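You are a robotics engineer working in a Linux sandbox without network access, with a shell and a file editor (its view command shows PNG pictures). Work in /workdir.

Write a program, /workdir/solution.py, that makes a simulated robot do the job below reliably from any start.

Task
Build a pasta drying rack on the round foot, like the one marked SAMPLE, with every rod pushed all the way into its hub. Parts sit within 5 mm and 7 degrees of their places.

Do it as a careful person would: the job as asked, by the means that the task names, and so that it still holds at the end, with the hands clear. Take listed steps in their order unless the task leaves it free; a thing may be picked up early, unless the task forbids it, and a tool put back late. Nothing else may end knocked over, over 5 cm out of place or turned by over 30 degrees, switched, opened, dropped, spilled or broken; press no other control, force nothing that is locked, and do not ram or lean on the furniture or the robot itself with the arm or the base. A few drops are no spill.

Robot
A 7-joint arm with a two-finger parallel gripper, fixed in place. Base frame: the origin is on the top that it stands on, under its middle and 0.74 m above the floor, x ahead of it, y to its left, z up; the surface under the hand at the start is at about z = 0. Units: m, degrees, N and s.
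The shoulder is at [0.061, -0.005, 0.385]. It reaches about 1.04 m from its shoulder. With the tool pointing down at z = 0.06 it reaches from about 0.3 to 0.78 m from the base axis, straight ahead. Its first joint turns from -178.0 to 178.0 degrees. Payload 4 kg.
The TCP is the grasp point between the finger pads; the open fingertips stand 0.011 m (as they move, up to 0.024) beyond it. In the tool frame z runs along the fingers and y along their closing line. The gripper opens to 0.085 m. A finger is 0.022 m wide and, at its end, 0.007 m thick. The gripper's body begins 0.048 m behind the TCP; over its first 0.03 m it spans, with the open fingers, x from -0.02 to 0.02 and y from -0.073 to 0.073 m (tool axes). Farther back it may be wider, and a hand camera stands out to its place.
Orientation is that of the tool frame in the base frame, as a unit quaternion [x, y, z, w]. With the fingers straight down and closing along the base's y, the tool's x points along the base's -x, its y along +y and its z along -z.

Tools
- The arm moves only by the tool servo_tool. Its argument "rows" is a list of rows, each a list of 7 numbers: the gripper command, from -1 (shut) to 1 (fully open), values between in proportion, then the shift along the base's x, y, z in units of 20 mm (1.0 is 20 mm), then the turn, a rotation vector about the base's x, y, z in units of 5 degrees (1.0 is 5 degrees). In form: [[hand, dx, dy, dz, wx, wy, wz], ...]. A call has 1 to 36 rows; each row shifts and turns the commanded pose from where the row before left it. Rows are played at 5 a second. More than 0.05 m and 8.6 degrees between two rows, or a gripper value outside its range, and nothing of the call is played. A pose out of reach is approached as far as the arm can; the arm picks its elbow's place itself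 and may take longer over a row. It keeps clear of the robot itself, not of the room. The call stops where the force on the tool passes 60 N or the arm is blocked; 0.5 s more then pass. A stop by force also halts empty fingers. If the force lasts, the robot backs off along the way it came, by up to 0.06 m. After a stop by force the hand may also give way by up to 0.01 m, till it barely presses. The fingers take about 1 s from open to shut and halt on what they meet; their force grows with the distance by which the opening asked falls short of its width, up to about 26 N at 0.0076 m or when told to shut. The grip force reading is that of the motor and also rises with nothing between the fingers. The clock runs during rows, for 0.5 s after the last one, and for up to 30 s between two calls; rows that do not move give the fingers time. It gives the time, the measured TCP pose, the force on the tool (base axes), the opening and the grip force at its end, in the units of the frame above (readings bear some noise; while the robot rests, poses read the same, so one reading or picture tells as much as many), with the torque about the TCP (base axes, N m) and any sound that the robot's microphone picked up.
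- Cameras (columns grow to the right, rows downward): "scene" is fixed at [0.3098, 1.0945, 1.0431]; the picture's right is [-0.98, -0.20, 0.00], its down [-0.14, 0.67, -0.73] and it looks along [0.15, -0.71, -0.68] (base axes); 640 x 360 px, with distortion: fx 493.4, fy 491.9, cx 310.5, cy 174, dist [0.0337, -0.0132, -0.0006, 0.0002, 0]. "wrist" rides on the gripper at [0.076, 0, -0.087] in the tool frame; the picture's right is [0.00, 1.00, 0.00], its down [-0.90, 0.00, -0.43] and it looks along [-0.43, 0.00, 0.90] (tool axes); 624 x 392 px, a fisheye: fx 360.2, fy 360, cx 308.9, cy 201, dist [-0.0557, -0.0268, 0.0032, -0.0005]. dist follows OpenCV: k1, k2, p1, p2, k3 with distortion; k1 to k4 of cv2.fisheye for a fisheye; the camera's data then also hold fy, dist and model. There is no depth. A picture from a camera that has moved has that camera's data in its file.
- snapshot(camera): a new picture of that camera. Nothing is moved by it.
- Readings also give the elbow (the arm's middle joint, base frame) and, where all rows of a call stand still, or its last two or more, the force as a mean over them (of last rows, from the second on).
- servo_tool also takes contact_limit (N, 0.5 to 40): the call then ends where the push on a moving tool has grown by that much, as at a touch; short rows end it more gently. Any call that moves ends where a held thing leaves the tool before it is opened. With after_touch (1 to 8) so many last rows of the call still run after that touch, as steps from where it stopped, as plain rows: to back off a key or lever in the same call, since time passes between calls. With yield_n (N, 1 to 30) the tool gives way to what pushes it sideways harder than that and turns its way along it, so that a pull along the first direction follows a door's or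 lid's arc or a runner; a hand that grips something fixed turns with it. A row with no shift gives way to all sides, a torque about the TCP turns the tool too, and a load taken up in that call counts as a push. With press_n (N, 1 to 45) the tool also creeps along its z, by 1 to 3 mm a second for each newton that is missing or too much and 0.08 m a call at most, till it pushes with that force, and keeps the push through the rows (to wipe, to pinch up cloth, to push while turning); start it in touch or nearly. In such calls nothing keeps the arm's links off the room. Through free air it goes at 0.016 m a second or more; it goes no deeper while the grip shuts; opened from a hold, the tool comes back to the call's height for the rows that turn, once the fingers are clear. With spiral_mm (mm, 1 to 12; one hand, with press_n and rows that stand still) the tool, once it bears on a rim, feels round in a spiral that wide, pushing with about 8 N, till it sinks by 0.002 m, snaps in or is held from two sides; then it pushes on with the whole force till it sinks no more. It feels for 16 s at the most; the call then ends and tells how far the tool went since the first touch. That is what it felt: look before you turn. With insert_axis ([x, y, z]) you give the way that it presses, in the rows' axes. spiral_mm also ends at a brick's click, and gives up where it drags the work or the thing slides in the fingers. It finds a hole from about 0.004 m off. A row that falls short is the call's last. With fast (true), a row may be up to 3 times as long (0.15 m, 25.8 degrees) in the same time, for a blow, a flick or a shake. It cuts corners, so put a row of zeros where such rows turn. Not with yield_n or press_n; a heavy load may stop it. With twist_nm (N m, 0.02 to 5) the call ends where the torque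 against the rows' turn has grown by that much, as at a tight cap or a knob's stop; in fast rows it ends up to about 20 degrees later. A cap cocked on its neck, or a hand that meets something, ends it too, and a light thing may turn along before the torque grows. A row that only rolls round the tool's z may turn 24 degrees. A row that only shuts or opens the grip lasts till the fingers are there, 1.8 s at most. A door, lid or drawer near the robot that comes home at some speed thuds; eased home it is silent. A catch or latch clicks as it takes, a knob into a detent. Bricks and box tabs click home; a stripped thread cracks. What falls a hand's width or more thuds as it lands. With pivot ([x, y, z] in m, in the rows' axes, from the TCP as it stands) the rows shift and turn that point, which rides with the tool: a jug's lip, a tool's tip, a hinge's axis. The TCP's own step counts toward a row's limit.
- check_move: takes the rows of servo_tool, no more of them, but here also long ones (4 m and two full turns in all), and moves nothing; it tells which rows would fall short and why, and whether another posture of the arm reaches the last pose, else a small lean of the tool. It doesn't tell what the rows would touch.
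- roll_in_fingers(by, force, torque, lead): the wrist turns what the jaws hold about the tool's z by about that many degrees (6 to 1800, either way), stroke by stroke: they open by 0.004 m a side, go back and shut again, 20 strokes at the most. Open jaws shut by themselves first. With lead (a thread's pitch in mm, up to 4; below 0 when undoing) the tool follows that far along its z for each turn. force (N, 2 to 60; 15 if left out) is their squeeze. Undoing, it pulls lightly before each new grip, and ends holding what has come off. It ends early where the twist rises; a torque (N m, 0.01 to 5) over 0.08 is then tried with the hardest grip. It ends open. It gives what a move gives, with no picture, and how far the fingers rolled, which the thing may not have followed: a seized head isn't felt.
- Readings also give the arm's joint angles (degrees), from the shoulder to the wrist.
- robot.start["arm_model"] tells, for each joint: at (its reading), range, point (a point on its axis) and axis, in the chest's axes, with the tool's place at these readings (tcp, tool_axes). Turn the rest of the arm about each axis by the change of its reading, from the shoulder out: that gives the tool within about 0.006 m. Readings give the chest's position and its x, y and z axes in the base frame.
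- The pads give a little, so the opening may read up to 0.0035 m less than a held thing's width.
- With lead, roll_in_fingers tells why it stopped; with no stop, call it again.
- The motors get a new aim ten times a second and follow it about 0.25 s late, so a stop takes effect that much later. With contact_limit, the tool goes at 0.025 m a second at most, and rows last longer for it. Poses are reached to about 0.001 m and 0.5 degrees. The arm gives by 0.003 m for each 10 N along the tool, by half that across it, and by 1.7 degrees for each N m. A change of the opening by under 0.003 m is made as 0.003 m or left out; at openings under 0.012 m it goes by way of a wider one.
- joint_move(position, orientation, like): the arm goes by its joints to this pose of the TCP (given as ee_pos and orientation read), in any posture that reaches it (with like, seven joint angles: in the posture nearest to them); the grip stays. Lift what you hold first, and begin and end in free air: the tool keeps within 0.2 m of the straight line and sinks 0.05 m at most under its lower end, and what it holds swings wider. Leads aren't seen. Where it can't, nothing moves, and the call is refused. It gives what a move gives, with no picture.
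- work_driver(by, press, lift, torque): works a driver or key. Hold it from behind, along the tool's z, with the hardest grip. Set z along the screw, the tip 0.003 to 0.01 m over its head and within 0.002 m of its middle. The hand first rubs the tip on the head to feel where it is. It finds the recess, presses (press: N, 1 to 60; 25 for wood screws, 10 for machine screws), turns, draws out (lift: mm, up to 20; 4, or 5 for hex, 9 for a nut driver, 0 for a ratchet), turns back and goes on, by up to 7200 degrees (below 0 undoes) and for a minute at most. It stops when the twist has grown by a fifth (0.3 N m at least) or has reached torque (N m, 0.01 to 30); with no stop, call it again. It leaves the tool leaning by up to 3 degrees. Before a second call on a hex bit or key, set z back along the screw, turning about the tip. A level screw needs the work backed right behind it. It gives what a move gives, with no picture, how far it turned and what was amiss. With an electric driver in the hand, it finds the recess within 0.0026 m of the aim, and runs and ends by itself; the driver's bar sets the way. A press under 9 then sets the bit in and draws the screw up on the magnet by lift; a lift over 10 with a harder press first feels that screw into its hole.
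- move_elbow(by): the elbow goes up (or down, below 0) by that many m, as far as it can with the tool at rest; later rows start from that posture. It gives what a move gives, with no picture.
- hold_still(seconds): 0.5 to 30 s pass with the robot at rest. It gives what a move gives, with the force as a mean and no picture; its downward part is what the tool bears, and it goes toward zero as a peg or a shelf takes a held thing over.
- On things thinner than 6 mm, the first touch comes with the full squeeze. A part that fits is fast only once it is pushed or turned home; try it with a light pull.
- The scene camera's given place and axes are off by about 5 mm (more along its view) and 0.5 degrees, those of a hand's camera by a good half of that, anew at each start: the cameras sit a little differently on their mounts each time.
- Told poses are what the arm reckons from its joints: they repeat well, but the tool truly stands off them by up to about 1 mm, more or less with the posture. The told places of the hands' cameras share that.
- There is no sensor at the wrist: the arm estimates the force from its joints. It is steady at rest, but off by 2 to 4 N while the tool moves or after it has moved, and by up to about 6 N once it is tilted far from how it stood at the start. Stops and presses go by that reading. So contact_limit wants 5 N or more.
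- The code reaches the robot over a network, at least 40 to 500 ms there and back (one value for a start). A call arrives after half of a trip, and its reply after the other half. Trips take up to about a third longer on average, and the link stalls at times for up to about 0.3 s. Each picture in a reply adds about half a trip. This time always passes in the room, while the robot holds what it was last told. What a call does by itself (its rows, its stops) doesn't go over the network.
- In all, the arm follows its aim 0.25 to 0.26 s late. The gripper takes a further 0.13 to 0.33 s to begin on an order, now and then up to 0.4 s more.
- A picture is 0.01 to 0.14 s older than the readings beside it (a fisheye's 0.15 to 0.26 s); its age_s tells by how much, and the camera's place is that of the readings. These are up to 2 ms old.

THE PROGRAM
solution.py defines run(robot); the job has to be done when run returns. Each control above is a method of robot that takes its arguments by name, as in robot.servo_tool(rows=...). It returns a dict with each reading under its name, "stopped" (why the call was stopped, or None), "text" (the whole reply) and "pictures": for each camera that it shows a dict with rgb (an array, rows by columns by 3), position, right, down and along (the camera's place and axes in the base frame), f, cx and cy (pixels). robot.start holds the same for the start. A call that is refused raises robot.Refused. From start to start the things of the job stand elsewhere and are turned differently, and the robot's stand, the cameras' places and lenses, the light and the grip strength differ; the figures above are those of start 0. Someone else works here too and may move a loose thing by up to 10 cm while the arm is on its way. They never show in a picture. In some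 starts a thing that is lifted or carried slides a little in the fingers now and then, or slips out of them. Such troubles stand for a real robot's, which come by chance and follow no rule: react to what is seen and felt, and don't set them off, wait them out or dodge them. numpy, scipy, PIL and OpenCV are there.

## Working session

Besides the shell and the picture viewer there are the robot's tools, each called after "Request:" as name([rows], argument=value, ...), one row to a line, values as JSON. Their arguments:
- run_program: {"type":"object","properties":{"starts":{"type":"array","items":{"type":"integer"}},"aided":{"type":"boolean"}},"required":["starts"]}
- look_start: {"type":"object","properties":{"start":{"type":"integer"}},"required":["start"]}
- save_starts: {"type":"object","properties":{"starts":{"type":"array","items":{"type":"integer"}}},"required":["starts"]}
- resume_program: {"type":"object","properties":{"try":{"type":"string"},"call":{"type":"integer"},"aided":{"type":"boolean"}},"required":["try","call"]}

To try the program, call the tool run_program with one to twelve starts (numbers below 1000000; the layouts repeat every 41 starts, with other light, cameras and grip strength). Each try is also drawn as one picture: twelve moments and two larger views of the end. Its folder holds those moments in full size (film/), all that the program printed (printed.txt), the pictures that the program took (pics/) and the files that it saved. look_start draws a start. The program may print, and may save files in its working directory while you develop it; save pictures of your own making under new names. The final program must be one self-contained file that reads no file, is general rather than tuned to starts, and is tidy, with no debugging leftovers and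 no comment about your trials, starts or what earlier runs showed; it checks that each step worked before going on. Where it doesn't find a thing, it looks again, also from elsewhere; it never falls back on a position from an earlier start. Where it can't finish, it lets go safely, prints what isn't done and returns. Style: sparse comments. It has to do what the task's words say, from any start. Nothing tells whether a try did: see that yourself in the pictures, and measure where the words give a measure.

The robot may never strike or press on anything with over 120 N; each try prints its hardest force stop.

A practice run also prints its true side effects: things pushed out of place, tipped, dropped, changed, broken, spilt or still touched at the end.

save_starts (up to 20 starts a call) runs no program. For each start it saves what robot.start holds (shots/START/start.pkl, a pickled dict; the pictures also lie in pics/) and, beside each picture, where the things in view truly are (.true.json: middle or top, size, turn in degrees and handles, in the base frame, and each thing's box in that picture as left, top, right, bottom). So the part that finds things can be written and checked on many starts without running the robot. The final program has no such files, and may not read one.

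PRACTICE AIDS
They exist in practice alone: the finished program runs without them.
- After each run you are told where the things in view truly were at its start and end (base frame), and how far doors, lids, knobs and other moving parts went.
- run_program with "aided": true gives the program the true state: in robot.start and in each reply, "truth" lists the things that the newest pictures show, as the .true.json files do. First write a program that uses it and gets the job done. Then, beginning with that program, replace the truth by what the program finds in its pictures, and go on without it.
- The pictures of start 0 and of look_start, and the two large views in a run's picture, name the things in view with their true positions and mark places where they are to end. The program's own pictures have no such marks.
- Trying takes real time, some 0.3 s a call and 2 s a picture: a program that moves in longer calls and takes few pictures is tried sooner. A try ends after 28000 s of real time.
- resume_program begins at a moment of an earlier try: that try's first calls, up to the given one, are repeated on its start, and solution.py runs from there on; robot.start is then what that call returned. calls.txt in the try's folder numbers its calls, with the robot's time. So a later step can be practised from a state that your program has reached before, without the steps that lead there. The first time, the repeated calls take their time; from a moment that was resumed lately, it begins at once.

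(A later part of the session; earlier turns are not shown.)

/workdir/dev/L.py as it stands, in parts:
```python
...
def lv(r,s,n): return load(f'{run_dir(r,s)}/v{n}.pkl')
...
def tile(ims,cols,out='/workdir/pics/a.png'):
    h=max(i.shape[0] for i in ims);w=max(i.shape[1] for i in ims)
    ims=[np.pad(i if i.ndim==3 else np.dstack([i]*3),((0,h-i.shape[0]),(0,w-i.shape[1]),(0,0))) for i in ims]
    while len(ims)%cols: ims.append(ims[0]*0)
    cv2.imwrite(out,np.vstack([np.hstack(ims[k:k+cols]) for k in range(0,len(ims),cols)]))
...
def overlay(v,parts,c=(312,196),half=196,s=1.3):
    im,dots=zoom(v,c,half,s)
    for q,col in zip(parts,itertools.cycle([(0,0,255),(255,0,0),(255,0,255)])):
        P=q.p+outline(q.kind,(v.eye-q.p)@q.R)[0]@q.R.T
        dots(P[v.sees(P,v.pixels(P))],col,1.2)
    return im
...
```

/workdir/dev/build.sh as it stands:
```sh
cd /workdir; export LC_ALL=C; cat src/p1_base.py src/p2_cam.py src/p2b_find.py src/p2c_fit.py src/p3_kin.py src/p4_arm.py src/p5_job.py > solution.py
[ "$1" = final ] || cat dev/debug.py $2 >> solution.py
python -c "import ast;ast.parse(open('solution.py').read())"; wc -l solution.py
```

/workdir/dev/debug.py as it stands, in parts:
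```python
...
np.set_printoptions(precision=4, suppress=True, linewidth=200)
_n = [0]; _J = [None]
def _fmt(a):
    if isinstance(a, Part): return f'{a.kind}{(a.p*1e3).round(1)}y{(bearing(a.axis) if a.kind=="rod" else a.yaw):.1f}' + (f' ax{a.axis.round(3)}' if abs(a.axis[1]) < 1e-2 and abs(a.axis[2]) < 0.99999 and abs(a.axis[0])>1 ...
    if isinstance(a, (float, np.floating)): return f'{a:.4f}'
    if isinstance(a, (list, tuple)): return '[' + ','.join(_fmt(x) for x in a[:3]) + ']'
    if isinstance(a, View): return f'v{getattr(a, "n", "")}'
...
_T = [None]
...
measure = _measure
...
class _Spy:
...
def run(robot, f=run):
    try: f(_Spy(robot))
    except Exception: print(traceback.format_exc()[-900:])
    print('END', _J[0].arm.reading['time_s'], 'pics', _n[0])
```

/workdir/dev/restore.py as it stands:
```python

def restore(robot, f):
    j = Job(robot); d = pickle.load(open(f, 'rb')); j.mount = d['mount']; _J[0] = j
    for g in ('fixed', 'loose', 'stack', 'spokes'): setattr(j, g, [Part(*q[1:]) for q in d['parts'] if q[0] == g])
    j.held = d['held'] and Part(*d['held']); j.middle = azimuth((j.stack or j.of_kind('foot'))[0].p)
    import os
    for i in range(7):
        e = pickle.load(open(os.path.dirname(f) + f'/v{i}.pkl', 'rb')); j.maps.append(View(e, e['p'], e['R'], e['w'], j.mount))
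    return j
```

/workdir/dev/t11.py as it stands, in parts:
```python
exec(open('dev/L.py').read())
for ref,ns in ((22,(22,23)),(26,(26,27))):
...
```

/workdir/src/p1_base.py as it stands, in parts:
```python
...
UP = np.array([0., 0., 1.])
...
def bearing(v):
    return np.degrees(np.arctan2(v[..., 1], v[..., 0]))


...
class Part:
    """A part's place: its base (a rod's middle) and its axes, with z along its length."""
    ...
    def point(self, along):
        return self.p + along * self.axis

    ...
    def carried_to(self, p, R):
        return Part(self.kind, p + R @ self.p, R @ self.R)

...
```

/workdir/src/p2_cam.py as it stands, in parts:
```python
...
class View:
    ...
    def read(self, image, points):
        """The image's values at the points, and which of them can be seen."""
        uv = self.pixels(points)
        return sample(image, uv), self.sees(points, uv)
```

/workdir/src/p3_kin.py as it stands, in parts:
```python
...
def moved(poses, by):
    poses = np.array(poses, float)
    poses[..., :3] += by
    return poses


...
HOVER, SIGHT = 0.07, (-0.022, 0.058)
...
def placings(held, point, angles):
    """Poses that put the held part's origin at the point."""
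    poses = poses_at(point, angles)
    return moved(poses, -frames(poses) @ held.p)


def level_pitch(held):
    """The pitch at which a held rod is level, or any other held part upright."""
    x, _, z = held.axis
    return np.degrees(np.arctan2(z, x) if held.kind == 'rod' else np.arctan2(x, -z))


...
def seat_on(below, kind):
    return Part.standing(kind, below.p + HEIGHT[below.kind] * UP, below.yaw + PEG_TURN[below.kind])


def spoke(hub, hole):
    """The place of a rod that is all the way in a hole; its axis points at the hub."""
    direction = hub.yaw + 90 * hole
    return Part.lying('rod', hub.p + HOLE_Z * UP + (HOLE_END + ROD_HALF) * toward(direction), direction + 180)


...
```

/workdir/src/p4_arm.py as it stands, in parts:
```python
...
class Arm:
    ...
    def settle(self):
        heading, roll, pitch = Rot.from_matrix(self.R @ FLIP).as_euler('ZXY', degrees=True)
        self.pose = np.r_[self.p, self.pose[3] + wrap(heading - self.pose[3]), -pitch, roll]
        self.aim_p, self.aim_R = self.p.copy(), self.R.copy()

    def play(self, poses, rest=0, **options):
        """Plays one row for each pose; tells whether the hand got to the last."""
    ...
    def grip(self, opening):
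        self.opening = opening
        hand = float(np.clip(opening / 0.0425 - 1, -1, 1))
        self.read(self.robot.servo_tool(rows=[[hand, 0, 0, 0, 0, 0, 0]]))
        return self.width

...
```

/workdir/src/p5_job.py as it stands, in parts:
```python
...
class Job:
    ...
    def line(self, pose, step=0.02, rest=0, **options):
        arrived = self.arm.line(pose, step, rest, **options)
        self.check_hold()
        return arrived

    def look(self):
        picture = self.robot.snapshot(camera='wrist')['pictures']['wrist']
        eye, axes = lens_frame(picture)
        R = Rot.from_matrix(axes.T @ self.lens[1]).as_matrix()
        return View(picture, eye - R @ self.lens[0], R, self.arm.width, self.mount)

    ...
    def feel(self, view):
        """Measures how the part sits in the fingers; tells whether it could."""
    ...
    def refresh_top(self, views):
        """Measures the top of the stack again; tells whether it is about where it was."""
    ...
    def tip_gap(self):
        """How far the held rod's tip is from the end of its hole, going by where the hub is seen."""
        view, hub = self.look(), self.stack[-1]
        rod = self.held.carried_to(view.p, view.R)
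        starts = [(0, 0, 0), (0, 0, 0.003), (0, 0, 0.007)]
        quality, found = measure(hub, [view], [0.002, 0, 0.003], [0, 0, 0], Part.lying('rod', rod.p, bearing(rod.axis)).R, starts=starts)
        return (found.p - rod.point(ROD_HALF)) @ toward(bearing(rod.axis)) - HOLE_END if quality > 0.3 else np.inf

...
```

```bash
cd /workdir; for s in 10 6; do awk '/add_part knob/{f=1} f' runs/019_start$s/printed.txt | grep -v "play False" | cut -c1-170 | head -14;  awk '/add_part knob/{f=1} f' runs/019_start$s/printed.txt | grep "play False" | sed 's/.*miss \[ *[^ ]* *[^ ]* *\([^] ]*\) *\].*/\1/' | xargs -n 23; done; grep -c "tip_gap" runs/019_start{10,6}/printed.txt; grep -h "tip_gap" runs/019_start{10,6}/printed.txt | awk '{printf "%.1f ", $3*1000}'; echo; sed -n '/add_rod/,$p' runs/019_start14/printed.txt | head -16 | cut -c1-200
```

```text
> add_part knob t=763
      m [v126] q1.00 knob[ 347.  -504.4    0. ]y0.0 d[-0.2 -0.2  0. ] tilt 0.0
    play True None miss [-0.4 -0.3 -0.6] pose [-60.4   0.    0. ] F [2.1, 1.4, 1.8] 
  pick knob[ 347.  -504.4    0. ]y0.0 f -> None w=0.032 pose=[  0.347  -0.504   0.032 -60.358   0.      0.   ] q=[-47.4, 64.5, 25.4, 76.9, -32.6, 46.0, 22.4] knob[ 0.1  0
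      m [v127] q0.85 knob[ 347.1 -504.    74.8]y-60.3 ax[-0.003  0.004  1.   ] d[-0.1  0.1 -0. ] tilt 0.3
      m [v127] q0.88 knob[ 347.1 -504.    74.8]y-60.3 d[-0.1  0.1  0. ] tilt 0.0
  feel v127 -> True knob[-0.1  0.  32.4]y-0.2 lp=-0.2
      m [v128] q0.96 knob[415.4 -15.2 356.9]y94.2 d[-0.   0.1  0. ] tilt 0.7
      m [v128] q0.92 knob[415.4 -15.3 356.8]y94.2 ax[-0.007 -0.006  1.   ] d[-0.  0. -0.] tilt 0.1
  feel v128 -> True knob[-0.  -0.  32.4]y-0.2 ax[-0.005 -0.001 -1.   ] lp=-0.3
      m [v128] q0.92 hub[412.4  33.7 266.5]y64.0 d[0.3 0.2 0. ] tilt 0.0
Traceback (most recent call last):
  File "solution.py", line 1290, in run
    try: f(_Spy(robot))
16.3 16.2 16.3 16.4 16.2 16.3 16.4 16.4 16.1 16.4 16.1 16.2 16.1 16. 15.4 15.6 14.1 13.6 10.4 13.8 14.4 14.7 15.6
15.4 15.5 15.4 15.2 16. 15.2 15.3 15.3 15. 15.4 14.9 14.9 15.4 14.3 14.3 14.4 14.3 13.8 12.4 12.2 13.2 13.8 13.8
17.4 14.9 14.8 14.8 14.8 14.7 14.9 14.7 14.7 14.7 14.8 14.8 14.7 14.5 14.7 14.5 14.4 14.7 12.9 12.9 12.9 13.8 14.2
14.2 14.6 14.5 14.4 14.5 14.7 14.4 14.5 14.6 14.1 14.3 14.4 14.4 14.1 14.1 14.2 14.1 14.2 14.2 14. 14.1 14.1 13.9
13.7 13.8 13.6 13.9 14.1 14.1 14.3 14. 14.3 14.3 14.3 14.3 14.6 14.2 14.3 14.4 14.3 12.8 12. 8.6 12. 14.1 14.1
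> add_part knob t=718
      m [v125] q0.92 knob[443.2 148.1   0. ]y0.0 d[-0.   0.1  0. ] tilt 0.0
    play True None miss [-0.3  0.4 -0.2] pose [ -8.9 -30.    0. ] F [1.5, 0.6, 0.3] 
  pick knob[443.2 148.1   0. ]y0.0 f -> None w=0.0315 pose=[  0.449   0.147   0.031  -8.873 -30.      0.   ] q=[-4.8, 71.2, -33.3, 80.2, 21.8, 64.2, -39.2] knob[ 9.7  0. 
      m [v126] q1.00 knob[454.9 146.6  74. ]y-8.9 ax[ 0.017 -0.002  1.   ] d[-0.7  0.1 -0.1] tilt 1.0
      m [v126] q1.00 knob[455.4 146.5  74.2]y-8.9 d[-0.2  0.   0.1] tilt 0.2
  feel v126 -> True knob[ 9.4  0.  29.8]y0.2 ax[-0.496 -0.001 -0.868] lp=-29.7
      m [v127] q1.00 knob[482.9 306.1 358.9]y138.9 d[-0.3  0.2  0.2] tilt 0.1
      m [v127] q1.00 knob[483.1 305.9 358.7]y138.9 d[-0. -0. -0.] tilt 0.0
  feel v127 -> True knob[ 9.5 -0.  29.8]y0.2 ax[-0.496 -0.001 -0.868] lp=-29.8
      m [v127] q0.90 hub[445.  338.5 266.5]y109.4 d[-0.1  0.6 -0. ] tilt 0.0
Traceback (most recent call last):
  File "solution.py", line 1290, in run
    try: f(_Spy(robot))
15.9 16.7 16.6 16.5 16.5 16.4 16.7 16.5 16.5 16.4 16.3 16.4 16.4 16.6 16.4 16.1 15.6 15.2 14.3 10.8 14.6 15. 15.9
16.4 16.3 16.5 16.3 16.2 16.2 16.1 16.2 16.4 16.1 16.3 16.3 16.1 15.8 15.9 16.1 15.9 16.1 16. 15.8 15.6 16. 15.8
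16.3 16.1 16.1 15.9 15.9 16.1 15.9 16.2 16.1 16. 16.2 16.2 16. 16.3 16.2 15.6 15.9 15.9 14.4 10.5 15.9 15.1 15.8
15.8 15.8 16.1 15.8 16.1 15.9 15.8 15.9 16. 16. 16.2 15.9 16. 15.9 15.9 15.8 15.8 15.7 15.7 15.6 15.6 15.6 15.5
15.2 14.9 15.3 15.2 15. 15.4 15.4 15.4 15.5 15.6 15.8 15.7 15.5 15.6 15.6 15.5 15.2 14.8 14.1 10.2 13.5 13.8 14.3
runs/019_start10/printed.txt:38
runs/019_start6/printed.txt:38
18.1 18.9 12.5 0.0 13.9 0.3 19.4 13.6 0.3 18.6 14.0 0.2 19.3 20.1 13.7 0.3 18.9 13.1 0.2 18.9 0.0 12.7 0.3 0.0 0.0 13.2 0.2 19.0 13.0 0.1 13.7 0.1 18.5 0.0 12.1 0.2 16.4 0.2 19.1 18.3 13.8 0.1 17.1 16.0 0.3 13.8 1.2 17.6 13.2 0.4 19.7 20.0 13.2 0.2 19.9 20.0 13.6 0.3 18.9 13.6 0.5 13.3 -0.2 13.1 0.2 18.9 0.0 13.7 0.5 17.2 12.1 0.3 19.2 19.8 14.2 0.2 
> add_rod 0 t=140
      m [v29] q1.00 rod[ 544.3 -255.4   18. ]y161.3 d[-3.4 -0.5 -0. ] tilt 0.7
    play True None miss [ 0.1 -0.5  0.1] pose [-18.7   0.  -10. ] F [2.1, -1.1, -0.6] 
  pick rod[ 544.3 -255.4   18. ]y161.3 f -> None w=0.012 pose=[  0.564  -0.259   0.033 -18.711   0.    -10.   ] q=[-8.5, 63.2, 24.5, 81.6, -18.9, 38.7, 16.1] rod[-20.2   0.   15.3]y-0.2 ax[ 1.    -0.0
      m [v30] q0.96 rod[ 546.4 -252.    93. ]y-18.8 d[ 0.4 -0.4 -0.1] tilt 1.2
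      m [v30] q0.96 rod[ 546.3 -251.9   93.1]y-18.9 d[ 0.3 -0.4 -0. ] tilt 0.3
  feel v30 -> True rod[-19.8   0.3  15.4]y0.0 ax[ 1.     0.    -0.002] lp=-0.1
      m [v31] q0.83 rod[401.3 -82.9 261.6]y-161.2 d[ 1.2  0.5 -0.8] tilt 1.0
      m [v31] q0.87 rod[400.4 -83.3 262.4]y-161.4 d[ 0.3  0.1 -0. ] tilt 0.1
  feel v31 -> True rod[-20.1   0.2  15.4]y0.0 ax[ 1.     0.    -0.003] lp=-0.1
      m [v31] q0.92 hub[ 337.9 -103.9  174.5]y18.4 d[ 0.1 -0.  -0. ] tilt 0.0
      m [v32] q1.00 hub[ 331.6 -105.8  174.5]y18.4 d[-6.4 -1.9  0. ] tilt 0.0
  tip_gap -> 0.0194 
      m [v33] q0.83 rod[401.3 -83.1 261.3]y-161.6 d[ 0.8  0.3 -0.3] tilt 1.0
      m [v33] q0.85 rod[401.4 -83.2 261.5]y-161.7 d[ 0.8  0.3 -0. ] tilt 0.1
  feel v33 -> True rod[-21.    0.2  15.5]y-0.0 ax[ 1.    -0.    -0.004] lp=-0.2
```

```bash
cd /workdir; cat > dev/sv.py <<'E'
exec(open('dev/L.py').read())
ims=[]
for a in sys.argv[2:]:
    r,s,n=map(int,a.split(':')); v=lv(r,s,n)
    P=([v.held.carried_to(v.p,v.R)] if v.held else [])+v.parts['stack'][-1:]
    if sys.argv[1]=='z': ims.append(overlay(v,P,(312,130),130,2))
    elif sys.argv[1]=='raw': ims.append(v.rgb[:,:,::-1].astype(np.uint8).copy())
    else: ims.append(overlay(v,P+v.parts['loose']+v.parts['spokes'],(312,312),312,1)[:392].copy())
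    cv2.putText(ims[-1],a,(5,20),0,.6,(255,255,0),2)
tile(ims,3 if len(ims)!=4 else 2)
E
python dev/sv.py z 19:14:32 19:14:36 19:14:38; grep -B1 "tip_gap -> inf" runs/019_start{10,6}/printed.txt | grep " m "; grep -n snapshot runs/019_start14/calls.txt | sed -n '31,32p'; grep -n snapshot runs/019_start10/calls.txt | sed -n '129p'
```

```text
runs/019_start10/printed.txt-      m [v83] q0.18 hub[411.8  33.  220.5]y34.4 d[-0.2  0.1  0. ] tilt 0.0
runs/019_start10/printed.txt-      m [v90] q0.14 hub[412.9  33.  220.5]y34.4 d[ 1.1 -0.5 -0. ] tilt 0.0
runs/019_start10/printed.txt-      m [v92] q0.21 hub[411.   34.  220.5]y34.4 d[-0.5  0.4 -0. ] tilt 0.0
runs/019_start10/printed.txt-      m [v117] q0.17 hub[411.5  33.  266.5]y64.0 d[-0.9  0.   0. ] tilt 0.0
runs/019_start6/printed.txt-      m [v105] q0.30 hub[446.  338.7 266.5]y109.4 d[ 0.   0.4 -0. ] tilt 0.0
92:92 152.3 s snapshot
94:94 159.0 s snapshot
483:483 788.4 s snapshot
```

View /workdir/pics/a.png

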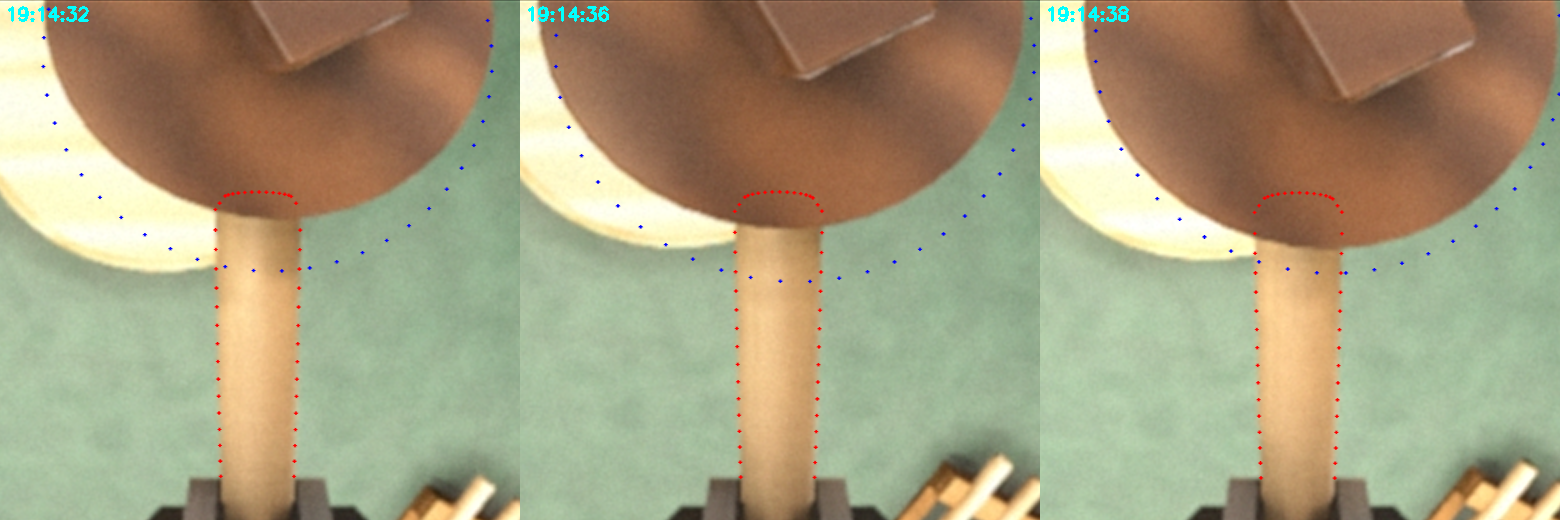

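```bash
cd /workdir; python - <<'E'
s=open('src/p5_job.py').read()
s=s.replace("measure(hub, [view], [0.002, 0, 0.003], [0, 0, 0], Part.lying","measure(hub, [view], [0.005, 0, 0.01], [0, 0, 0], Part.lying")
s=s.replace("starts = [(0, 0, 0), (0, 0, 0.003), (0, 0, 0.007)]","starts = [(0, 0, z) for z in (0, 0.003, 0.006, 0.009, -0.003)] + [(x, 0, 0.004) for x in (-0.003, 0.003)]")
open('src/p5_job.py','w').write(s)
s=open('dev/debug.py').read()
s=s.replace("_n = [0]; _J = [None]","""_n = [0]; _J = [None]
_print = print; _log = open('log.txt', 'w'); _sum = []
def print(*a, **k):
    _print(*a, **k, file=_log, flush=True)
    if a and isinstance(a[0], str) and a[0][:1] not in ' >': _sum.append(' '.join(map(str, a))[-300:])""")
s=s.replace("    print('END', _J[0].arm.reading['time_s'], 'pics', _n[0])","    print('END', _J[0].arm.reading['time_s'], 'pics', _n[0]); _print('\\n'.join(_sum)[-900:])")
open('dev/debug.py','w').write(s)
E
cat dev/restore.py > dev/x.py; cat >> dev/x.py <<'E'
def run(robot):
    j = restore(_Spy(robot), '/workdir/runs/019_start14/v31.pkl'); a = j.arm; hub = j.stack[-1]; roll = round(a.pose[5])
    def pose_at(out, up=0., side=0.):
        rod = spoke(hub, 0)
        return placings(j.held, rod.point(-out) + up * UP + side * rod.R[:, 0], [[bearing(rod.axis), level_pitch(j.held), roll]])[0]
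    def sight():
        j.line(pose_at(0.034, 0.0), 0.006); j.line(pose_at(0.034, 0.05)); j.line(pose_at(*SIGHT), rest=2)
        v = j.look(); j.feel(v); j.refresh_top([v])
    v = j.look(); j.feel(v); j.refresh_top([v]); print('roll', roll)
    for up in (-2, -1, 0, 1, 2):
        j.line(pose_at(0.034, 0.048)); j.line(pose_at(0.028, up / 1e3), 0.015, rest=2); j.line(pose_at(0.015, up / 1e3), 0.003, rest=2)
        g = j.tip_gap(); sight(); print('plain', up, round(g * 1e3, 1), (hub.p * 1e3).round(1), round(level_pitch(j.held), 1))
    for up, side in ((-2.5, 0), (0, 0), (2.5, 0), (0, 2), (0, -2)):
        j.line(pose_at(0.034, 0.048)); j.line(pose_at(0.028, (up - 3) / 1e3, side / 1e3), 0.015, rest=2)
        a.play(np.array([pose_at(o / 1e3, (up + u) / 1e3, side / 1e3) for o, u in [(24, -3), (20, -3), (17, -3), (15, -3)] + [(15, u) for u in np.arange(-2.5, 3.1, .5)] + [(14, 1.5), (13, 0)]]), rest=2)
        g = j.tip_gap(); sight(); print('scan', up, side, round(g * 1e3, 1), (hub.p * 1e3).round(1), round(level_pitch(j.held), 1))
    _print('\n'.join(_sum))
E
bash dev/build.sh dbg dev/x.py
```

```text
1322 solution.py
```

Request:
resume_program(try="runs/019_start14", call=94)

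```text
start 14: the program ran to its end; ended at 263 s after 81 calls; force stops 0; side effects: dryer rod5 is still touched; picture: runs/020_start14/film.png
truly, at the start (base frame, m): round rack foot middle [0.337, -0.105, 0.02], turned 110.0 degrees; rack post middle [0.619, -0.119, 0.083], turned 25.0 degrees; rack hub middle [0.65, -0.032, 0.031], turned 114.0 degrees; drying rod middle [0.494, -0.406, 0.018], turned 71.0 degrees; drying rod middle [0.503, -0.378, 0.018], turned 71.0 degrees; drying rod middle [0.514, -0.347, 0.018], turned 71.0 degrees; drying rod middle [0.524, -0.317, 0.018], turned 71.0 degrees; rack hub middle [0.526, -0.106, 0.031], turned 175.0 degrees; drying rod middle [0.534, -0.287, 0.018], turned 71.0 degrees; drying rod middle [0.545, -0.256, 0.018], turned 71.0 degrees; drying rod middle [0.557, 0.09, 0.018], turned 74.0 degrees; drying rod middle [0.565, 0.121, 0.018], turned 74.0 degrees; rack hub middle [0.406, 0.294, 0.031], turned -142.0 degrees; drying rod middle [0.574, 0.152, 0.018], turned 74.0 degrees; drying rod middle [0.583, 0.182, 0.018], turned 74.0 degrees; drying rod middle [0.591, 0.213, 0.018], turned 74.0 degrees
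truly, at the end (base frame, m): round rack foot middle [0.337, -0.104, 0.02], turned 109.0 degrees; rack post middle [0.337, -0.104, 0.107], turned 19.0 degrees; rack hub middle [0.65, -0.032, 0.031], turned 114.0 degrees; drying rod middle [0.494, -0.406, 0.018], turned 71.0 degrees; drying rod middle [0.503, -0.378, 0.018], turned 71.0 degrees; drying rod middle [0.514, -0.347, 0.018], turned 71.0 degrees; drying rod middle [0.524, -0.317, 0.018], turned 71.0 degrees; rack hub middle [0.338, -0.104, 0.205], turned 109.0 degrees; drying rod middle [0.534, -0.287, 0.018], turned 71.0 degrees; drying rod middle [0.401, -0.083, 0.261], turned -72.0 degrees; drying rod middle [0.557, 0.09, 0.018], turned 74.0 degrees; drying rod middle [0.565, 0.121, 0.018], turned 74.0 degrees; rack hub middle [0.406, 0.294, 0.031], turned -142.0 degrees; drying rod middle [0.574, 0.152, 0.018], turned 74.0 degrees; drying rod middle [0.583, 0.182, 0.018], turned 74.0 degrees; drying rod middle [0.591, 0.213, 0.018], turned 74.0 degrees
roll -10
plain -2 20.1 [ 337.7 -103.8  174.5] -0.3
plain -1 20.3 [ 337.7 -103.9  174.5] -2.9
plain 0 15.2 [ 337.9 -103.6  174.5] -5.0
plain 1 18.5 [ 338.  -104.   174.5] -5.0
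plain 2 19.9 [ 338.  -103.8  174.5] -5.1
scan -2.5 0 14.3 [ 338.8 -103.4  174.5] -5.1
scan 0 0 14.7 [ 338.  -104.2  174.5] -5.1
scan 2.5 0 14.9 [ 338.1 -103.8  174.5] -5.2
scan 0 2 13.8 [ 338.3 -104.4  174.5] -5.2
scan 0 -2 18.8 [ 338.1 -104.3  174.5] -5.2
```

```bash
cd /workdir; cat dev/restore.py > dev/x.py; cat >> dev/x.py <<'E'
def run(robot):
    j = restore(_Spy(robot), '/workdir/runs/019_start10/v128.pkl'); a = j.arm
    v = j.look(); j.feel(v); j.refresh_top([v]); seat = seat_on(j.stack[-1], 'knob')
    for h in (123, 124, 125, 126, 127, 128, 129):
        pose = placings(j.held, seat.p, [[h, level_pitch(j.held), 0]])[0]
        j.line(np.r_[pose[:2], a.pose[2], pose[3:]], 0.015)
        j.line(moved(pose, 0.018 * UP), 0.012, rest=1); out = []; f0 = a.reading['force'][2]
        for z in (13, 11, 9, 7, 5, 2, -1):
            j.line(moved(pose, z / 1e3 * UP), 0.002, rest=1); out.append(f'{(a.p[2] - pose[2]) * 1e3:.1f}/{a.reading["force"][2] - f0:.0f}')
            if a.reading['force'][2] - f0 > 14: break
        j.line(moved(pose, 0.02 * UP), 0.003, rest=1)
        print(f'{h}', *out, 'up', round(a.reading['force'][2] - f0, 1))
    v = j.look(); j.feel(v)
    _print('\n'.join(_sum))
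E
bash dev/build.sh dbg dev/x.py
```

```text
1319 solution.py
```

Request:
resume_program(try="runs/019_start10", call=483)

```text
start 10: the program ran to its end; ended at 863 s after 58 calls; force stops 0; side effects: dryer knob is still touched; picture: runs/021_start10/film.png
truly, at the start (base frame, m): round rack foot middle [0.412, 0.032, 0.02], turned 4.0 degrees; rack post middle [0.379, -0.125, 0.083], turned 90.0 degrees; rack hub middle [0.569, 0.001, 0.031], turned -137.0 degrees; drying rod middle [0.504, -0.39, 0.018], turned 69.0 degrees; drying rod middle [0.515, -0.361, 0.018], turned 69.0 degrees; drying rod middle [0.526, -0.332, 0.018], turned 69.0 degrees; drying rod middle [0.537, -0.302, 0.018], turned 69.0 degrees; rack hub middle [0.353, 0.19, 0.031], turned -107.0 degrees; drying rod middle [0.549, -0.272, 0.018], turned 69.0 degrees; drying rod middle [0.56, -0.242, 0.018], turned 69.0 degrees; drying rod middle [0.545, 0.172, 0.018], turned 94.0 degrees; drying rod middle [0.542, 0.204, 0.018], turned 94.0 degrees; rack hub middle [0.276, 0.35, 0.031], turned 57.0 degrees; drying rod middle [0.54, 0.236, 0.018], turned 94.0 degrees; drying rod middle [0.538, 0.268, 0.018], turned 94.0 degrees; drying rod middle [0.536, 0.3, 0.018], turned 94.0 degrees
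truly, at the end (base frame, m): round rack foot middle [0.412, 0.033, 0.02], turned 4.0 degrees; rack post middle [0.412, 0.033, 0.107], turned 6.0 degrees; rack hub middle [0.412, 0.033, 0.205], turned -173.0 degrees; drying rod middle [0.495, 0.002, 0.293], turned -111.0 degrees; drying rod middle [0.33, 0.064, 0.292], turned 70.0 degrees; drying rod middle [0.382, -0.05, 0.292], turned 161.0 degrees; drying rod middle [0.444, 0.116, 0.292], turned -21.0 degrees; rack hub middle [0.412, 0.033, 0.251], turned -142.0 degrees; drying rod middle [0.466, -0.037, 0.246], turned -142.0 degrees; drying rod middle [0.342, -0.02, 0.246], turned 128.0 degrees; drying rod middle [0.5, 0.044, 0.2], turned -83.0 degrees; drying rod middle [0.325, 0.021, 0.2], turned 98.0 degrees; rack hub middle [0.412, 0.033, 0.296], turned -20.0 degrees; drying rod middle [0.404, 0.121, 0.2], turned 4.0 degrees; drying rod middle [0.481, 0.088, 0.246], turned -52.0 degrees; drying rod middle [0.358, 0.103, 0.246], turned 37.0 degrees
123 13.5/-1 11.9/2 12.1/6 9.4/8 9.1/13 6.5/14 up -1.5
124 11.8/4 11.7/6 9.9/7 9.0/11 8.6/16 up 0.9
125 12.2/5 11.5/8 10.3/9 9.2/10 9.0/16 up 0.3
126 12.2/4 12.2/8 12.1/14 8.1/9 8.0/16 up -0.4
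127 12.2/5 12.1/9 12.1/15 up -0.6
128 12.5/4 12.2/9 12.1/13 8.4/12 8.2/16 up 0.9
129 12.1/2 12.1/6 10.6/8 9.0/9 8.9/14 6.1/17 up -0.6
```

```bash
cd /workdir; grep -h -c "play False" runs/019_start{10,6}/printed.txt; for s in 10 6; do awk '/add_part knob/{exit} /add_part/{f=1} /add_rod/{f=0} f' runs/019_start$s/printed.txt | grep play | cut -c1-120 | awk 'NR%2==0'; done; cat dev/restore.py > dev/x.py; cat >> dev/x.py <<'E'
def run(robot):
    j = restore(_Spy(robot), '/workdir/runs/019_start10/v128.pkl'); a = j.arm
    v = j.look(); j.feel(v); j.refresh_top([v]); seat = seat_on(j.stack[-1], 'knob')
    for h in (117, 119, 120, 121, 122):
        pose = placings(j.held, seat.p, [[h, level_pitch(j.held), 0]])[0]
        j.line(np.r_[pose[:2], a.pose[2], pose[3:]], 0.015)
        j.line(moved(pose, 0.018 * UP), 0.012, rest=1); out = []; f0 = a.reading['force'][2]
        for z in (13, 11, 9, 7, 5, 2, -1):
            j.line(moved(pose, z / 1e3 * UP), 0.002, rest=1); out.append(f'{(a.p[2] - pose[2]) * 1e3:.1f}/{a.reading["force"][2] - f0:.0f}')
            if a.reading['force'][2] - f0 > 14: break
        if h < 122:
            for z in (7, 9, 11, 13, 15):
                if z / 1e3 + pose[2] > a.pose[2]:
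                    j.line(moved(pose, z / 1e3 * UP), 0.002, rest=1); out.append(f'^{(a.p[2] - pose[2]) * 1e3:.1f}/{a.reading["force"][2] - f0:.0f}')
            j.line(moved(pose, 0.02 * UP), 0.003, rest=1)
        j.look()
        print(f'{h}', *out, [(t['yaw'], t['tilt']) for t in _T[0] if 'hub' in t['name']])
    a.settle(); a.grip(0.04); v = j.look(); q, f = measure(Part('knob', seat.p + 0.004 * UP), [v], [0.001, 0.001, 0.005], [0, 0, 0]); print('released', q, (f.p - seat.p) * 1e3)
    a.grip(0); out = []
    for z in np.arange(1, 12, 2):
        j.line(moved(a.pose, -0.002 * UP), 0.002, rest=1); out.append(f'{(a.p[2] - pose[2]) * 1e3:.1f}/{a.reading["force"][2] - f0:.0f}')
        if a.reading['force'][2] - f0 > 30: break
    print('push', *out); j.look()
    _print('\n'.join(_sum))
E
bash dev/build.sh dbg dev/x.py
```

```text
115
115
    play True None miss [0.  0.1 1.3] pose [4.8 0.2 0. ] F [0.5, 1.6, 1.5] 
    play True None miss [-0.2 -0.1  1.7] pose [34.5  0.1  0. ] F [0.8, 2.5, 2.8] 
    play True None miss [-0.2 -0.3  1.5] pose [ 64.5 -21.9   0. ] F [-0.6, 2.5, 3.9] 
    play True None miss [0.2 0.1 1.4] pose [94.4  0.3  0. ] F [0.5, 2.4, 3.2] 
    play True None miss [-0.2  0.2  1.5] pose [50.  0.  0.] F [0.7, -0.5, 0.4] 
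    play True None miss [ 0.2 -0.4  1.6] pose [ 79.9 -14.6   0. ] F [-0.3, -0.6, 1.6] 
    play True None miss [ 0.  -0.5  1.8] pose [110.3 -14.3   0. ] F [-0.8, -1.0, 2.0] 
    play True None miss [0.1 0.1 1.6] pose [139.8   0.2   0. ] F [-0.2, -0.1, 2.6] 
1329 solution.py
```

Request:
resume_program(try="runs/019_start10", call=483, aided=true)

```text
start 10: the program ran to its end; ended at 879 s after 79 calls; force stops 0; side effects: dryer knob is still touched; picture: runs/022_start10/film.png
truly, at the start (base frame, m): round rack foot middle [0.412, 0.032, 0.02], turned 4.0 degrees; rack post middle [0.379, -0.125, 0.083], turned 90.0 degrees; rack hub middle [0.569, 0.001, 0.031], turned -137.0 degrees; drying rod middle [0.504, -0.39, 0.018], turned 69.0 degrees; drying rod middle [0.515, -0.361, 0.018], turned 69.0 degrees; drying rod middle [0.526, -0.332, 0.018], turned 69.0 degrees; drying rod middle [0.537, -0.302, 0.018], turned 69.0 degrees; rack hub middle [0.353, 0.19, 0.031], turned -107.0 degrees; drying rod middle [0.549, -0.272, 0.018], turned 69.0 degrees; drying rod middle [0.56, -0.242, 0.018], turned 69.0 degrees; drying rod middle [0.545, 0.172, 0.018], turned 94.0 degrees; drying rod middle [0.542, 0.204, 0.018], turned 94.0 degrees; rack hub middle [0.276, 0.35, 0.031], turned 57.0 degrees; drying rod middle [0.54, 0.236, 0.018], turned 94.0 degrees; drying rod middle [0.538, 0.268, 0.018], turned 94.0 degrees; drying rod middle [0.536, 0.3, 0.018], turned 94.0 degrees
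truly, at the end (base frame, m): round rack foot middle [0.412, 0.033, 0.02], turned 4.0 degrees; rack post middle [0.412, 0.034, 0.107], turned 4.0 degrees; rack hub middle [0.413, 0.034, 0.204], turned -177.0 degrees; drying rod middle [0.491, -0.008, 0.292], turned -119.0 degrees; drying rod middle [0.336, 0.075, 0.292], turned 63.0 degrees; drying rod middle [0.373, -0.045, 0.292], turned 154.0 degrees; drying rod middle [0.455, 0.112, 0.291], turned -28.0 degrees; rack hub middle [0.413, 0.034, 0.25], turned -147.0 degrees; drying rod middle [0.461, -0.041, 0.246], turned -147.0 degrees; drying rod middle [0.339, -0.014, 0.246], turned 123.0 degrees; drying rod middle [0.501, 0.039, 0.199], turned -86.0 degrees; drying rod middle [0.324, 0.027, 0.2], turned 94.0 degrees; rack hub middle [0.414, 0.034, 0.296], turned -27.0 degrees; drying rod middle [0.411, 0.122, 0.2], turned 0.0 degrees; drying rod middle [0.487, 0.083, 0.245], turned -57.0 degrees; drying rod middle [0.365, 0.108, 0.246], turned 32.0 degrees
117 13.8/1 12.5/4 12.7/7 12.5/13 11.8/20 ^11.6/19 ^7.8/12 ^7.8/7 ^7.9/1 ^12.5/-1 [(-177.0, 0), (-147.0, 0), (-29.0, 0)]
119 11.5/-1 11.4/2 11.1/7 8.8/8 8.3/12 6.1/15 ^6.0/6 ^6.1/3 ^8.0/-1 ^11.4/-1 ^13.6/-1 [(-177.0, 0), (-147.0, 0), (-28.0, 0)]
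120 12.6/0 11.5/3 11.3/7 9.7/9 8.4/12 6.4/16 ^6.2/8 ^6.1/3 ^7.7/-0 ^11.1/-1 ^13.1/-0 [(-177.0, 0), (-147.0, 0), (-28.0, 0)]
121 12.3/1 11.8/3 11.0/7 9.2/8 8.5/12 6.3/15 ^6.3/7 ^6.3/2 ^8.3/-2 ^10.6/-2 ^14.2/-2 [(-177.0, 0), (-147.0, 0), (-27.0, 0)]
122 12.2/1 11.3/4 11.5/7 8.9/8 8.6/11 6.2/16 [(-177.0, 0), (-147.0, 0), (-27.0, 0)]
released 0.9206349206349206 [0.2778 0.0749 6.8092]
push 5.7/20 4.8/22 1.8/21 -0.1/22 -2.3/24 -4.2/27
```

```bash
cd /workdir && ls && wc -l src/* dev/* && cat dev/build.sh && cat src/p1_base.py src/p2_cam.py
```

```text
dev
mont.py
peek.py
peek2.py
pics
runs
shots
solution.py
src
start0
zoom.py
   108 src/p1_base.py
    67 src/p2_cam.py
   128 src/p2b_find.py
   145 src/p2c_fit.py
   236 src/p3_kin.py
    68 src/p4_arm.py
   485 src/p5_job.py
    30 dev/L.py
     3 dev/build.sh
    15 dev/c2.py
    36 dev/c3.py
    15 dev/c4.py
    33 dev/collect.py
    28 dev/crop.py
    59 dev/debug.py
    18 dev/e1.py
    21 dev/e10.py
    21 dev/e11.py
    30 dev/e2.py
    22 dev/e3.py
    34 dev/e4.py
    15 dev/e5.py
    21 dev/e6.py
    15 dev/e7.py
    23 dev/e8.py
    22 dev/e9.py
    24 dev/geo.py
    13 dev/lay.py
    66 dev/lib0.py
     8 dev/m.py
     1 dev/mounts.pkl
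     9 dev/restore.py
    10 dev/sv.py
     5 dev/t1.py
    34 dev/t10.py
    12 dev/t11.py
    12 dev/t2.py
     2 dev/t3.py
    15 dev/t4.py
    14 dev/t5.py
    31 dev/t6.py
    14 dev/t7.py
    12 dev/t8.py
     9 dev/t9.py
    33 dev/x.py
  2022 total
cd /workdir; export LC_ALL=C; cat src/p1_base.py src/p2_cam.py src/p2b_find.py src/p2c_fit.py src/p3_kin.py src/p4_arm.py src/p5_job.py > solution.py
[ "$1" = final ] || cat dev/debug.py $2 >> solution.py
python -c "import ast;ast.parse(open('solution.py').read())"; wc -l solution.py
"""Builds the pasta drying rack: post, three hubs with four rods each, and the knob.

A pose is (x, y, z, heading, pitch, roll). Heading is where the camera's side of the hand
faces, pitch tips the fingers that way, and roll leans the hand about the heading.
"""
import itertools

import cv2
import numpy as np
from scipy import ndimage
from scipy.spatial.transform import Rotation as Rot

UP = np.array([0., 0., 1.])
FLIP = np.diag([1., -1., -1.])

PEG_HALF, PEG_H = 0.0075, 0.014
RADIUS = {'foot': 0.082, 'post': 0.020, 'hub': 0.028, 'knob': 0.016}
HEIGHT = {'foot': 0.0245, 'post': 0.150, 'hub': 0.046, 'knob': 0.042}
PEG_TURN = {'foot': 0., 'post': 0., 'hub': 30.}
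PROFILE = {
    'foot': [(0, 0), (0.082, 0), (0.082, 0.018), (0.076, 0.0245), (0, 0.0245)],
    'post': [(0, 0), (0.02, 0), (0.02, 0.016), (0.0138, 0.034), (0.0138, 0.129), (0.02, 0.143), (0.02, 0.15), (0, 0.15)],
    'hub': [(0, 0), (0.0278, 0), (0.0278, 0.0458), (0, 0.0458)],
    'knob': [(0, 0), (0.016, 0), (0.016, 0.028), (0.011, 0.037), (0, 0.042)],
    'rod': [(0, -0.08), (0.0048, -0.08), (0.006, -0.0782), (0.006, 0.0782), (0.0048, 0.08), (0, 0.08)]}
SHAFT_R = 0.014
ROD_R, ROD_HALF, CRADLE_Z, SLOT_GAP = 0.006, 0.080, 0.018, 0.032
HOLE_Z, HOLE_END = 0.0295, 0.008


class Trouble(Exception):
    """A step could not be done."""


def unit(v):
    return v / np.linalg.norm(v, axis=-1, keepdims=True)


def dot(a, b):
    return np.sum(a * b, axis=-1)


def toward(degrees):
    a = np.radians(degrees)
    return np.stack([np.cos(a), np.sin(a), 0 * a], -1)


def bearing(v):
    return np.degrees(np.arctan2(v[..., 1], v[..., 0]))


def flat(v):
    return np.hypot(v[..., 0], v[..., 1])


def wrap(a, period=360.):
    return (a + period / 2) % period - period / 2


def at(p, z):
    return np.array([p[0], p[1], z])


def spin(rotvec):
    return Rot.from_rotvec(rotvec, degrees=True).as_matrix()


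def grid(*axes):
    return np.array(list(itertools.product(*axes)), float)


class Part:
    """A part's place: its base (a rod's middle) and its axes, with z along its length."""

    def __init__(self, kind, p, R=np.eye(3)):
        self.kind, self.p, self.R = kind, p, R

    @classmethod
    def standing(cls, kind, p, yaw=0.):
        return cls(kind, p, spin(UP * yaw))

    @classmethod
    def lying(cls, kind, p, direction):
        return cls(kind, p, np.c_[toward(direction + 90.), UP, toward(direction)])

    @property
    def yaw(self):
        return bearing(self.R[:, 0])

    @property
    def axis(self):
        return self.R[:, 2]

    def point(self, along):
        return self.p + along * self.axis

    def seen_from(self, p, R):
        return Part(self.kind, (self.p - p) @ R, R.T @ self.R)

    def carried_to(self, p, R):
        return Part(self.kind, p + R @ self.p, R @ self.R)

    def balls(self):
        if self.kind == 'foot':
            return np.c_[self.point(0.012) + 0.066 * toward(np.arange(0, 360, 20.)) @ self.R.T, np.full(18, 0.018)]
        along, r = {'rod': (np.linspace(-0.074, 0.074, 13), 0.008), 'post': (np.linspace(0.012, 0.148, 8), 0.023),
                    'hub': ([0.023], 0.036), 'knob': ([0.019], 0.024)}[self.kind]
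        return np.array([[*self.point(z), r] for z in along])


# ---------------------------------------------------------------- pictures

def tip_depth(opening):
    return np.interp(opening, [0.015, 0.026, 0.04, 0.056, 0.085], [0.0244, 0.0239, 0.0225, 0.0197, 0.011])


def sample(image, uv):
    flat_uv = uv.reshape(-1, 2).astype(np.float32)
    maps = np.pad(flat_uv, ((0, -len(flat_uv) % 512), (0, 0))).reshape(-1, 512, 2)
    out = cv2.remap(image, maps, None, cv2.INTER_LINEAR, borderMode=cv2.BORDER_REPLICATE)
    return out.reshape((-1,) + image.shape[2:])[:len(flat_uv)].reshape(uv.shape[:-1] + image.shape[2:])


def lens_frame(picture):
    return np.asarray(picture['position'], float), np.array([picture[k] for k in ('right', 'down', 'along')], float)


class View:
    """A picture of the wrist camera with the hand's pose at that moment."""

    def __init__(self, picture, p, R, opening, mount):
        self.lens, self.p, self.R, self.opening = picture, p, R, opening
        self.rgb = np.asarray(picture['rgb'], np.float32)
        self.smooth = cv2.GaussianBlur(self.rgb, (0, 0), 0.7)
        red, green, blue = np.log(self.smooth + 15).transpose(2, 0, 1)
        table = (2 * green - red - blue > 0.15) & (red < green + 0.02) & (self.smooth[..., 1] > 50)
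        tint = red - green - (np.median((red - green)[table]) if table.mean() > 0.03 else -0.13)
        glare = (self.smooth[..., 0] - max(np.percentile(self.smooth[..., 0], 99.8), 215) + 24) / 14
        self.wood = np.clip(np.maximum((tint - 0.09) / 0.07, glare), 0, 1)
        self.table = np.float32(table) * (1 - self.wood)
        self.walnut = self.wood * (self.smooth[..., 1] < 0.7 * np.median(self.smooth[..., 1][table | ~table.any()]))
        self.inland = cv2.distanceTransform(np.uint8(self.wood > 0.5), cv2.DIST_L2, 3)
        self.remount(mount)

    def remount(self, mount):
        """Applies the camera's offset (m) and turn (degrees) from its told place."""
        eye, told = lens_frame(self.lens)
        self.eye = eye + mount[:3] @ told
        self.axes = spin(mount[3:]) @ told

    def pixels(self, points):
        q, c = (points - self.eye) @ self.axes.T, self.lens
        r = flat(q) + 1e-12
        t = np.minimum(np.arctan2(r, q[..., 2]), 1.3)
        s = t * np.polyval(np.r_[np.ravel(c['dist'])[3::-1], 1], t * t) / r
        return np.stack([c['f'] * q[..., 0] * s + c['cx'], c['fy'] * q[..., 1] * s + c['cy']], -1)

    def sees(self, points, uv):
        """Which points are in the picture and not behind the fingers."""
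        size = np.array(self.rgb.shape[1::-1])
        seen = np.all((uv > 3) & (uv < size - 4), -1) & (flat(uv - size / 2) < 0.53 * size[0])
        eye, ray = (self.eye - self.p) @ self.R, (points - self.eye) @ self.R
        half, tip = self.opening / 2, tip_depth(self.opening) + 0.002
        for x in (0.013, 0.004, -0.004, -0.013):
            t = (x - eye[0]) / np.minimum(ray[..., 0], -1e-6)
            y, z = np.abs(eye[1] + t * ray[..., 1]), eye[2] + t * ray[..., 2]
            outer = half + 0.011 + np.maximum(tip - 0.028 - z, 0) * 1.5
            inner = half - 0.002 - np.maximum(tip - 0.042 - z, 0) * 1.5
            seen &= ~((t < 1) & (z < tip) & (y > inner) & (y < outer))
        return seen

    def read(self, image, points):
        """The image's values at the points, and which of them can be seen."""
        uv = self.pixels(points)
        return sample(image, uv), self.sees(points, uv)
```

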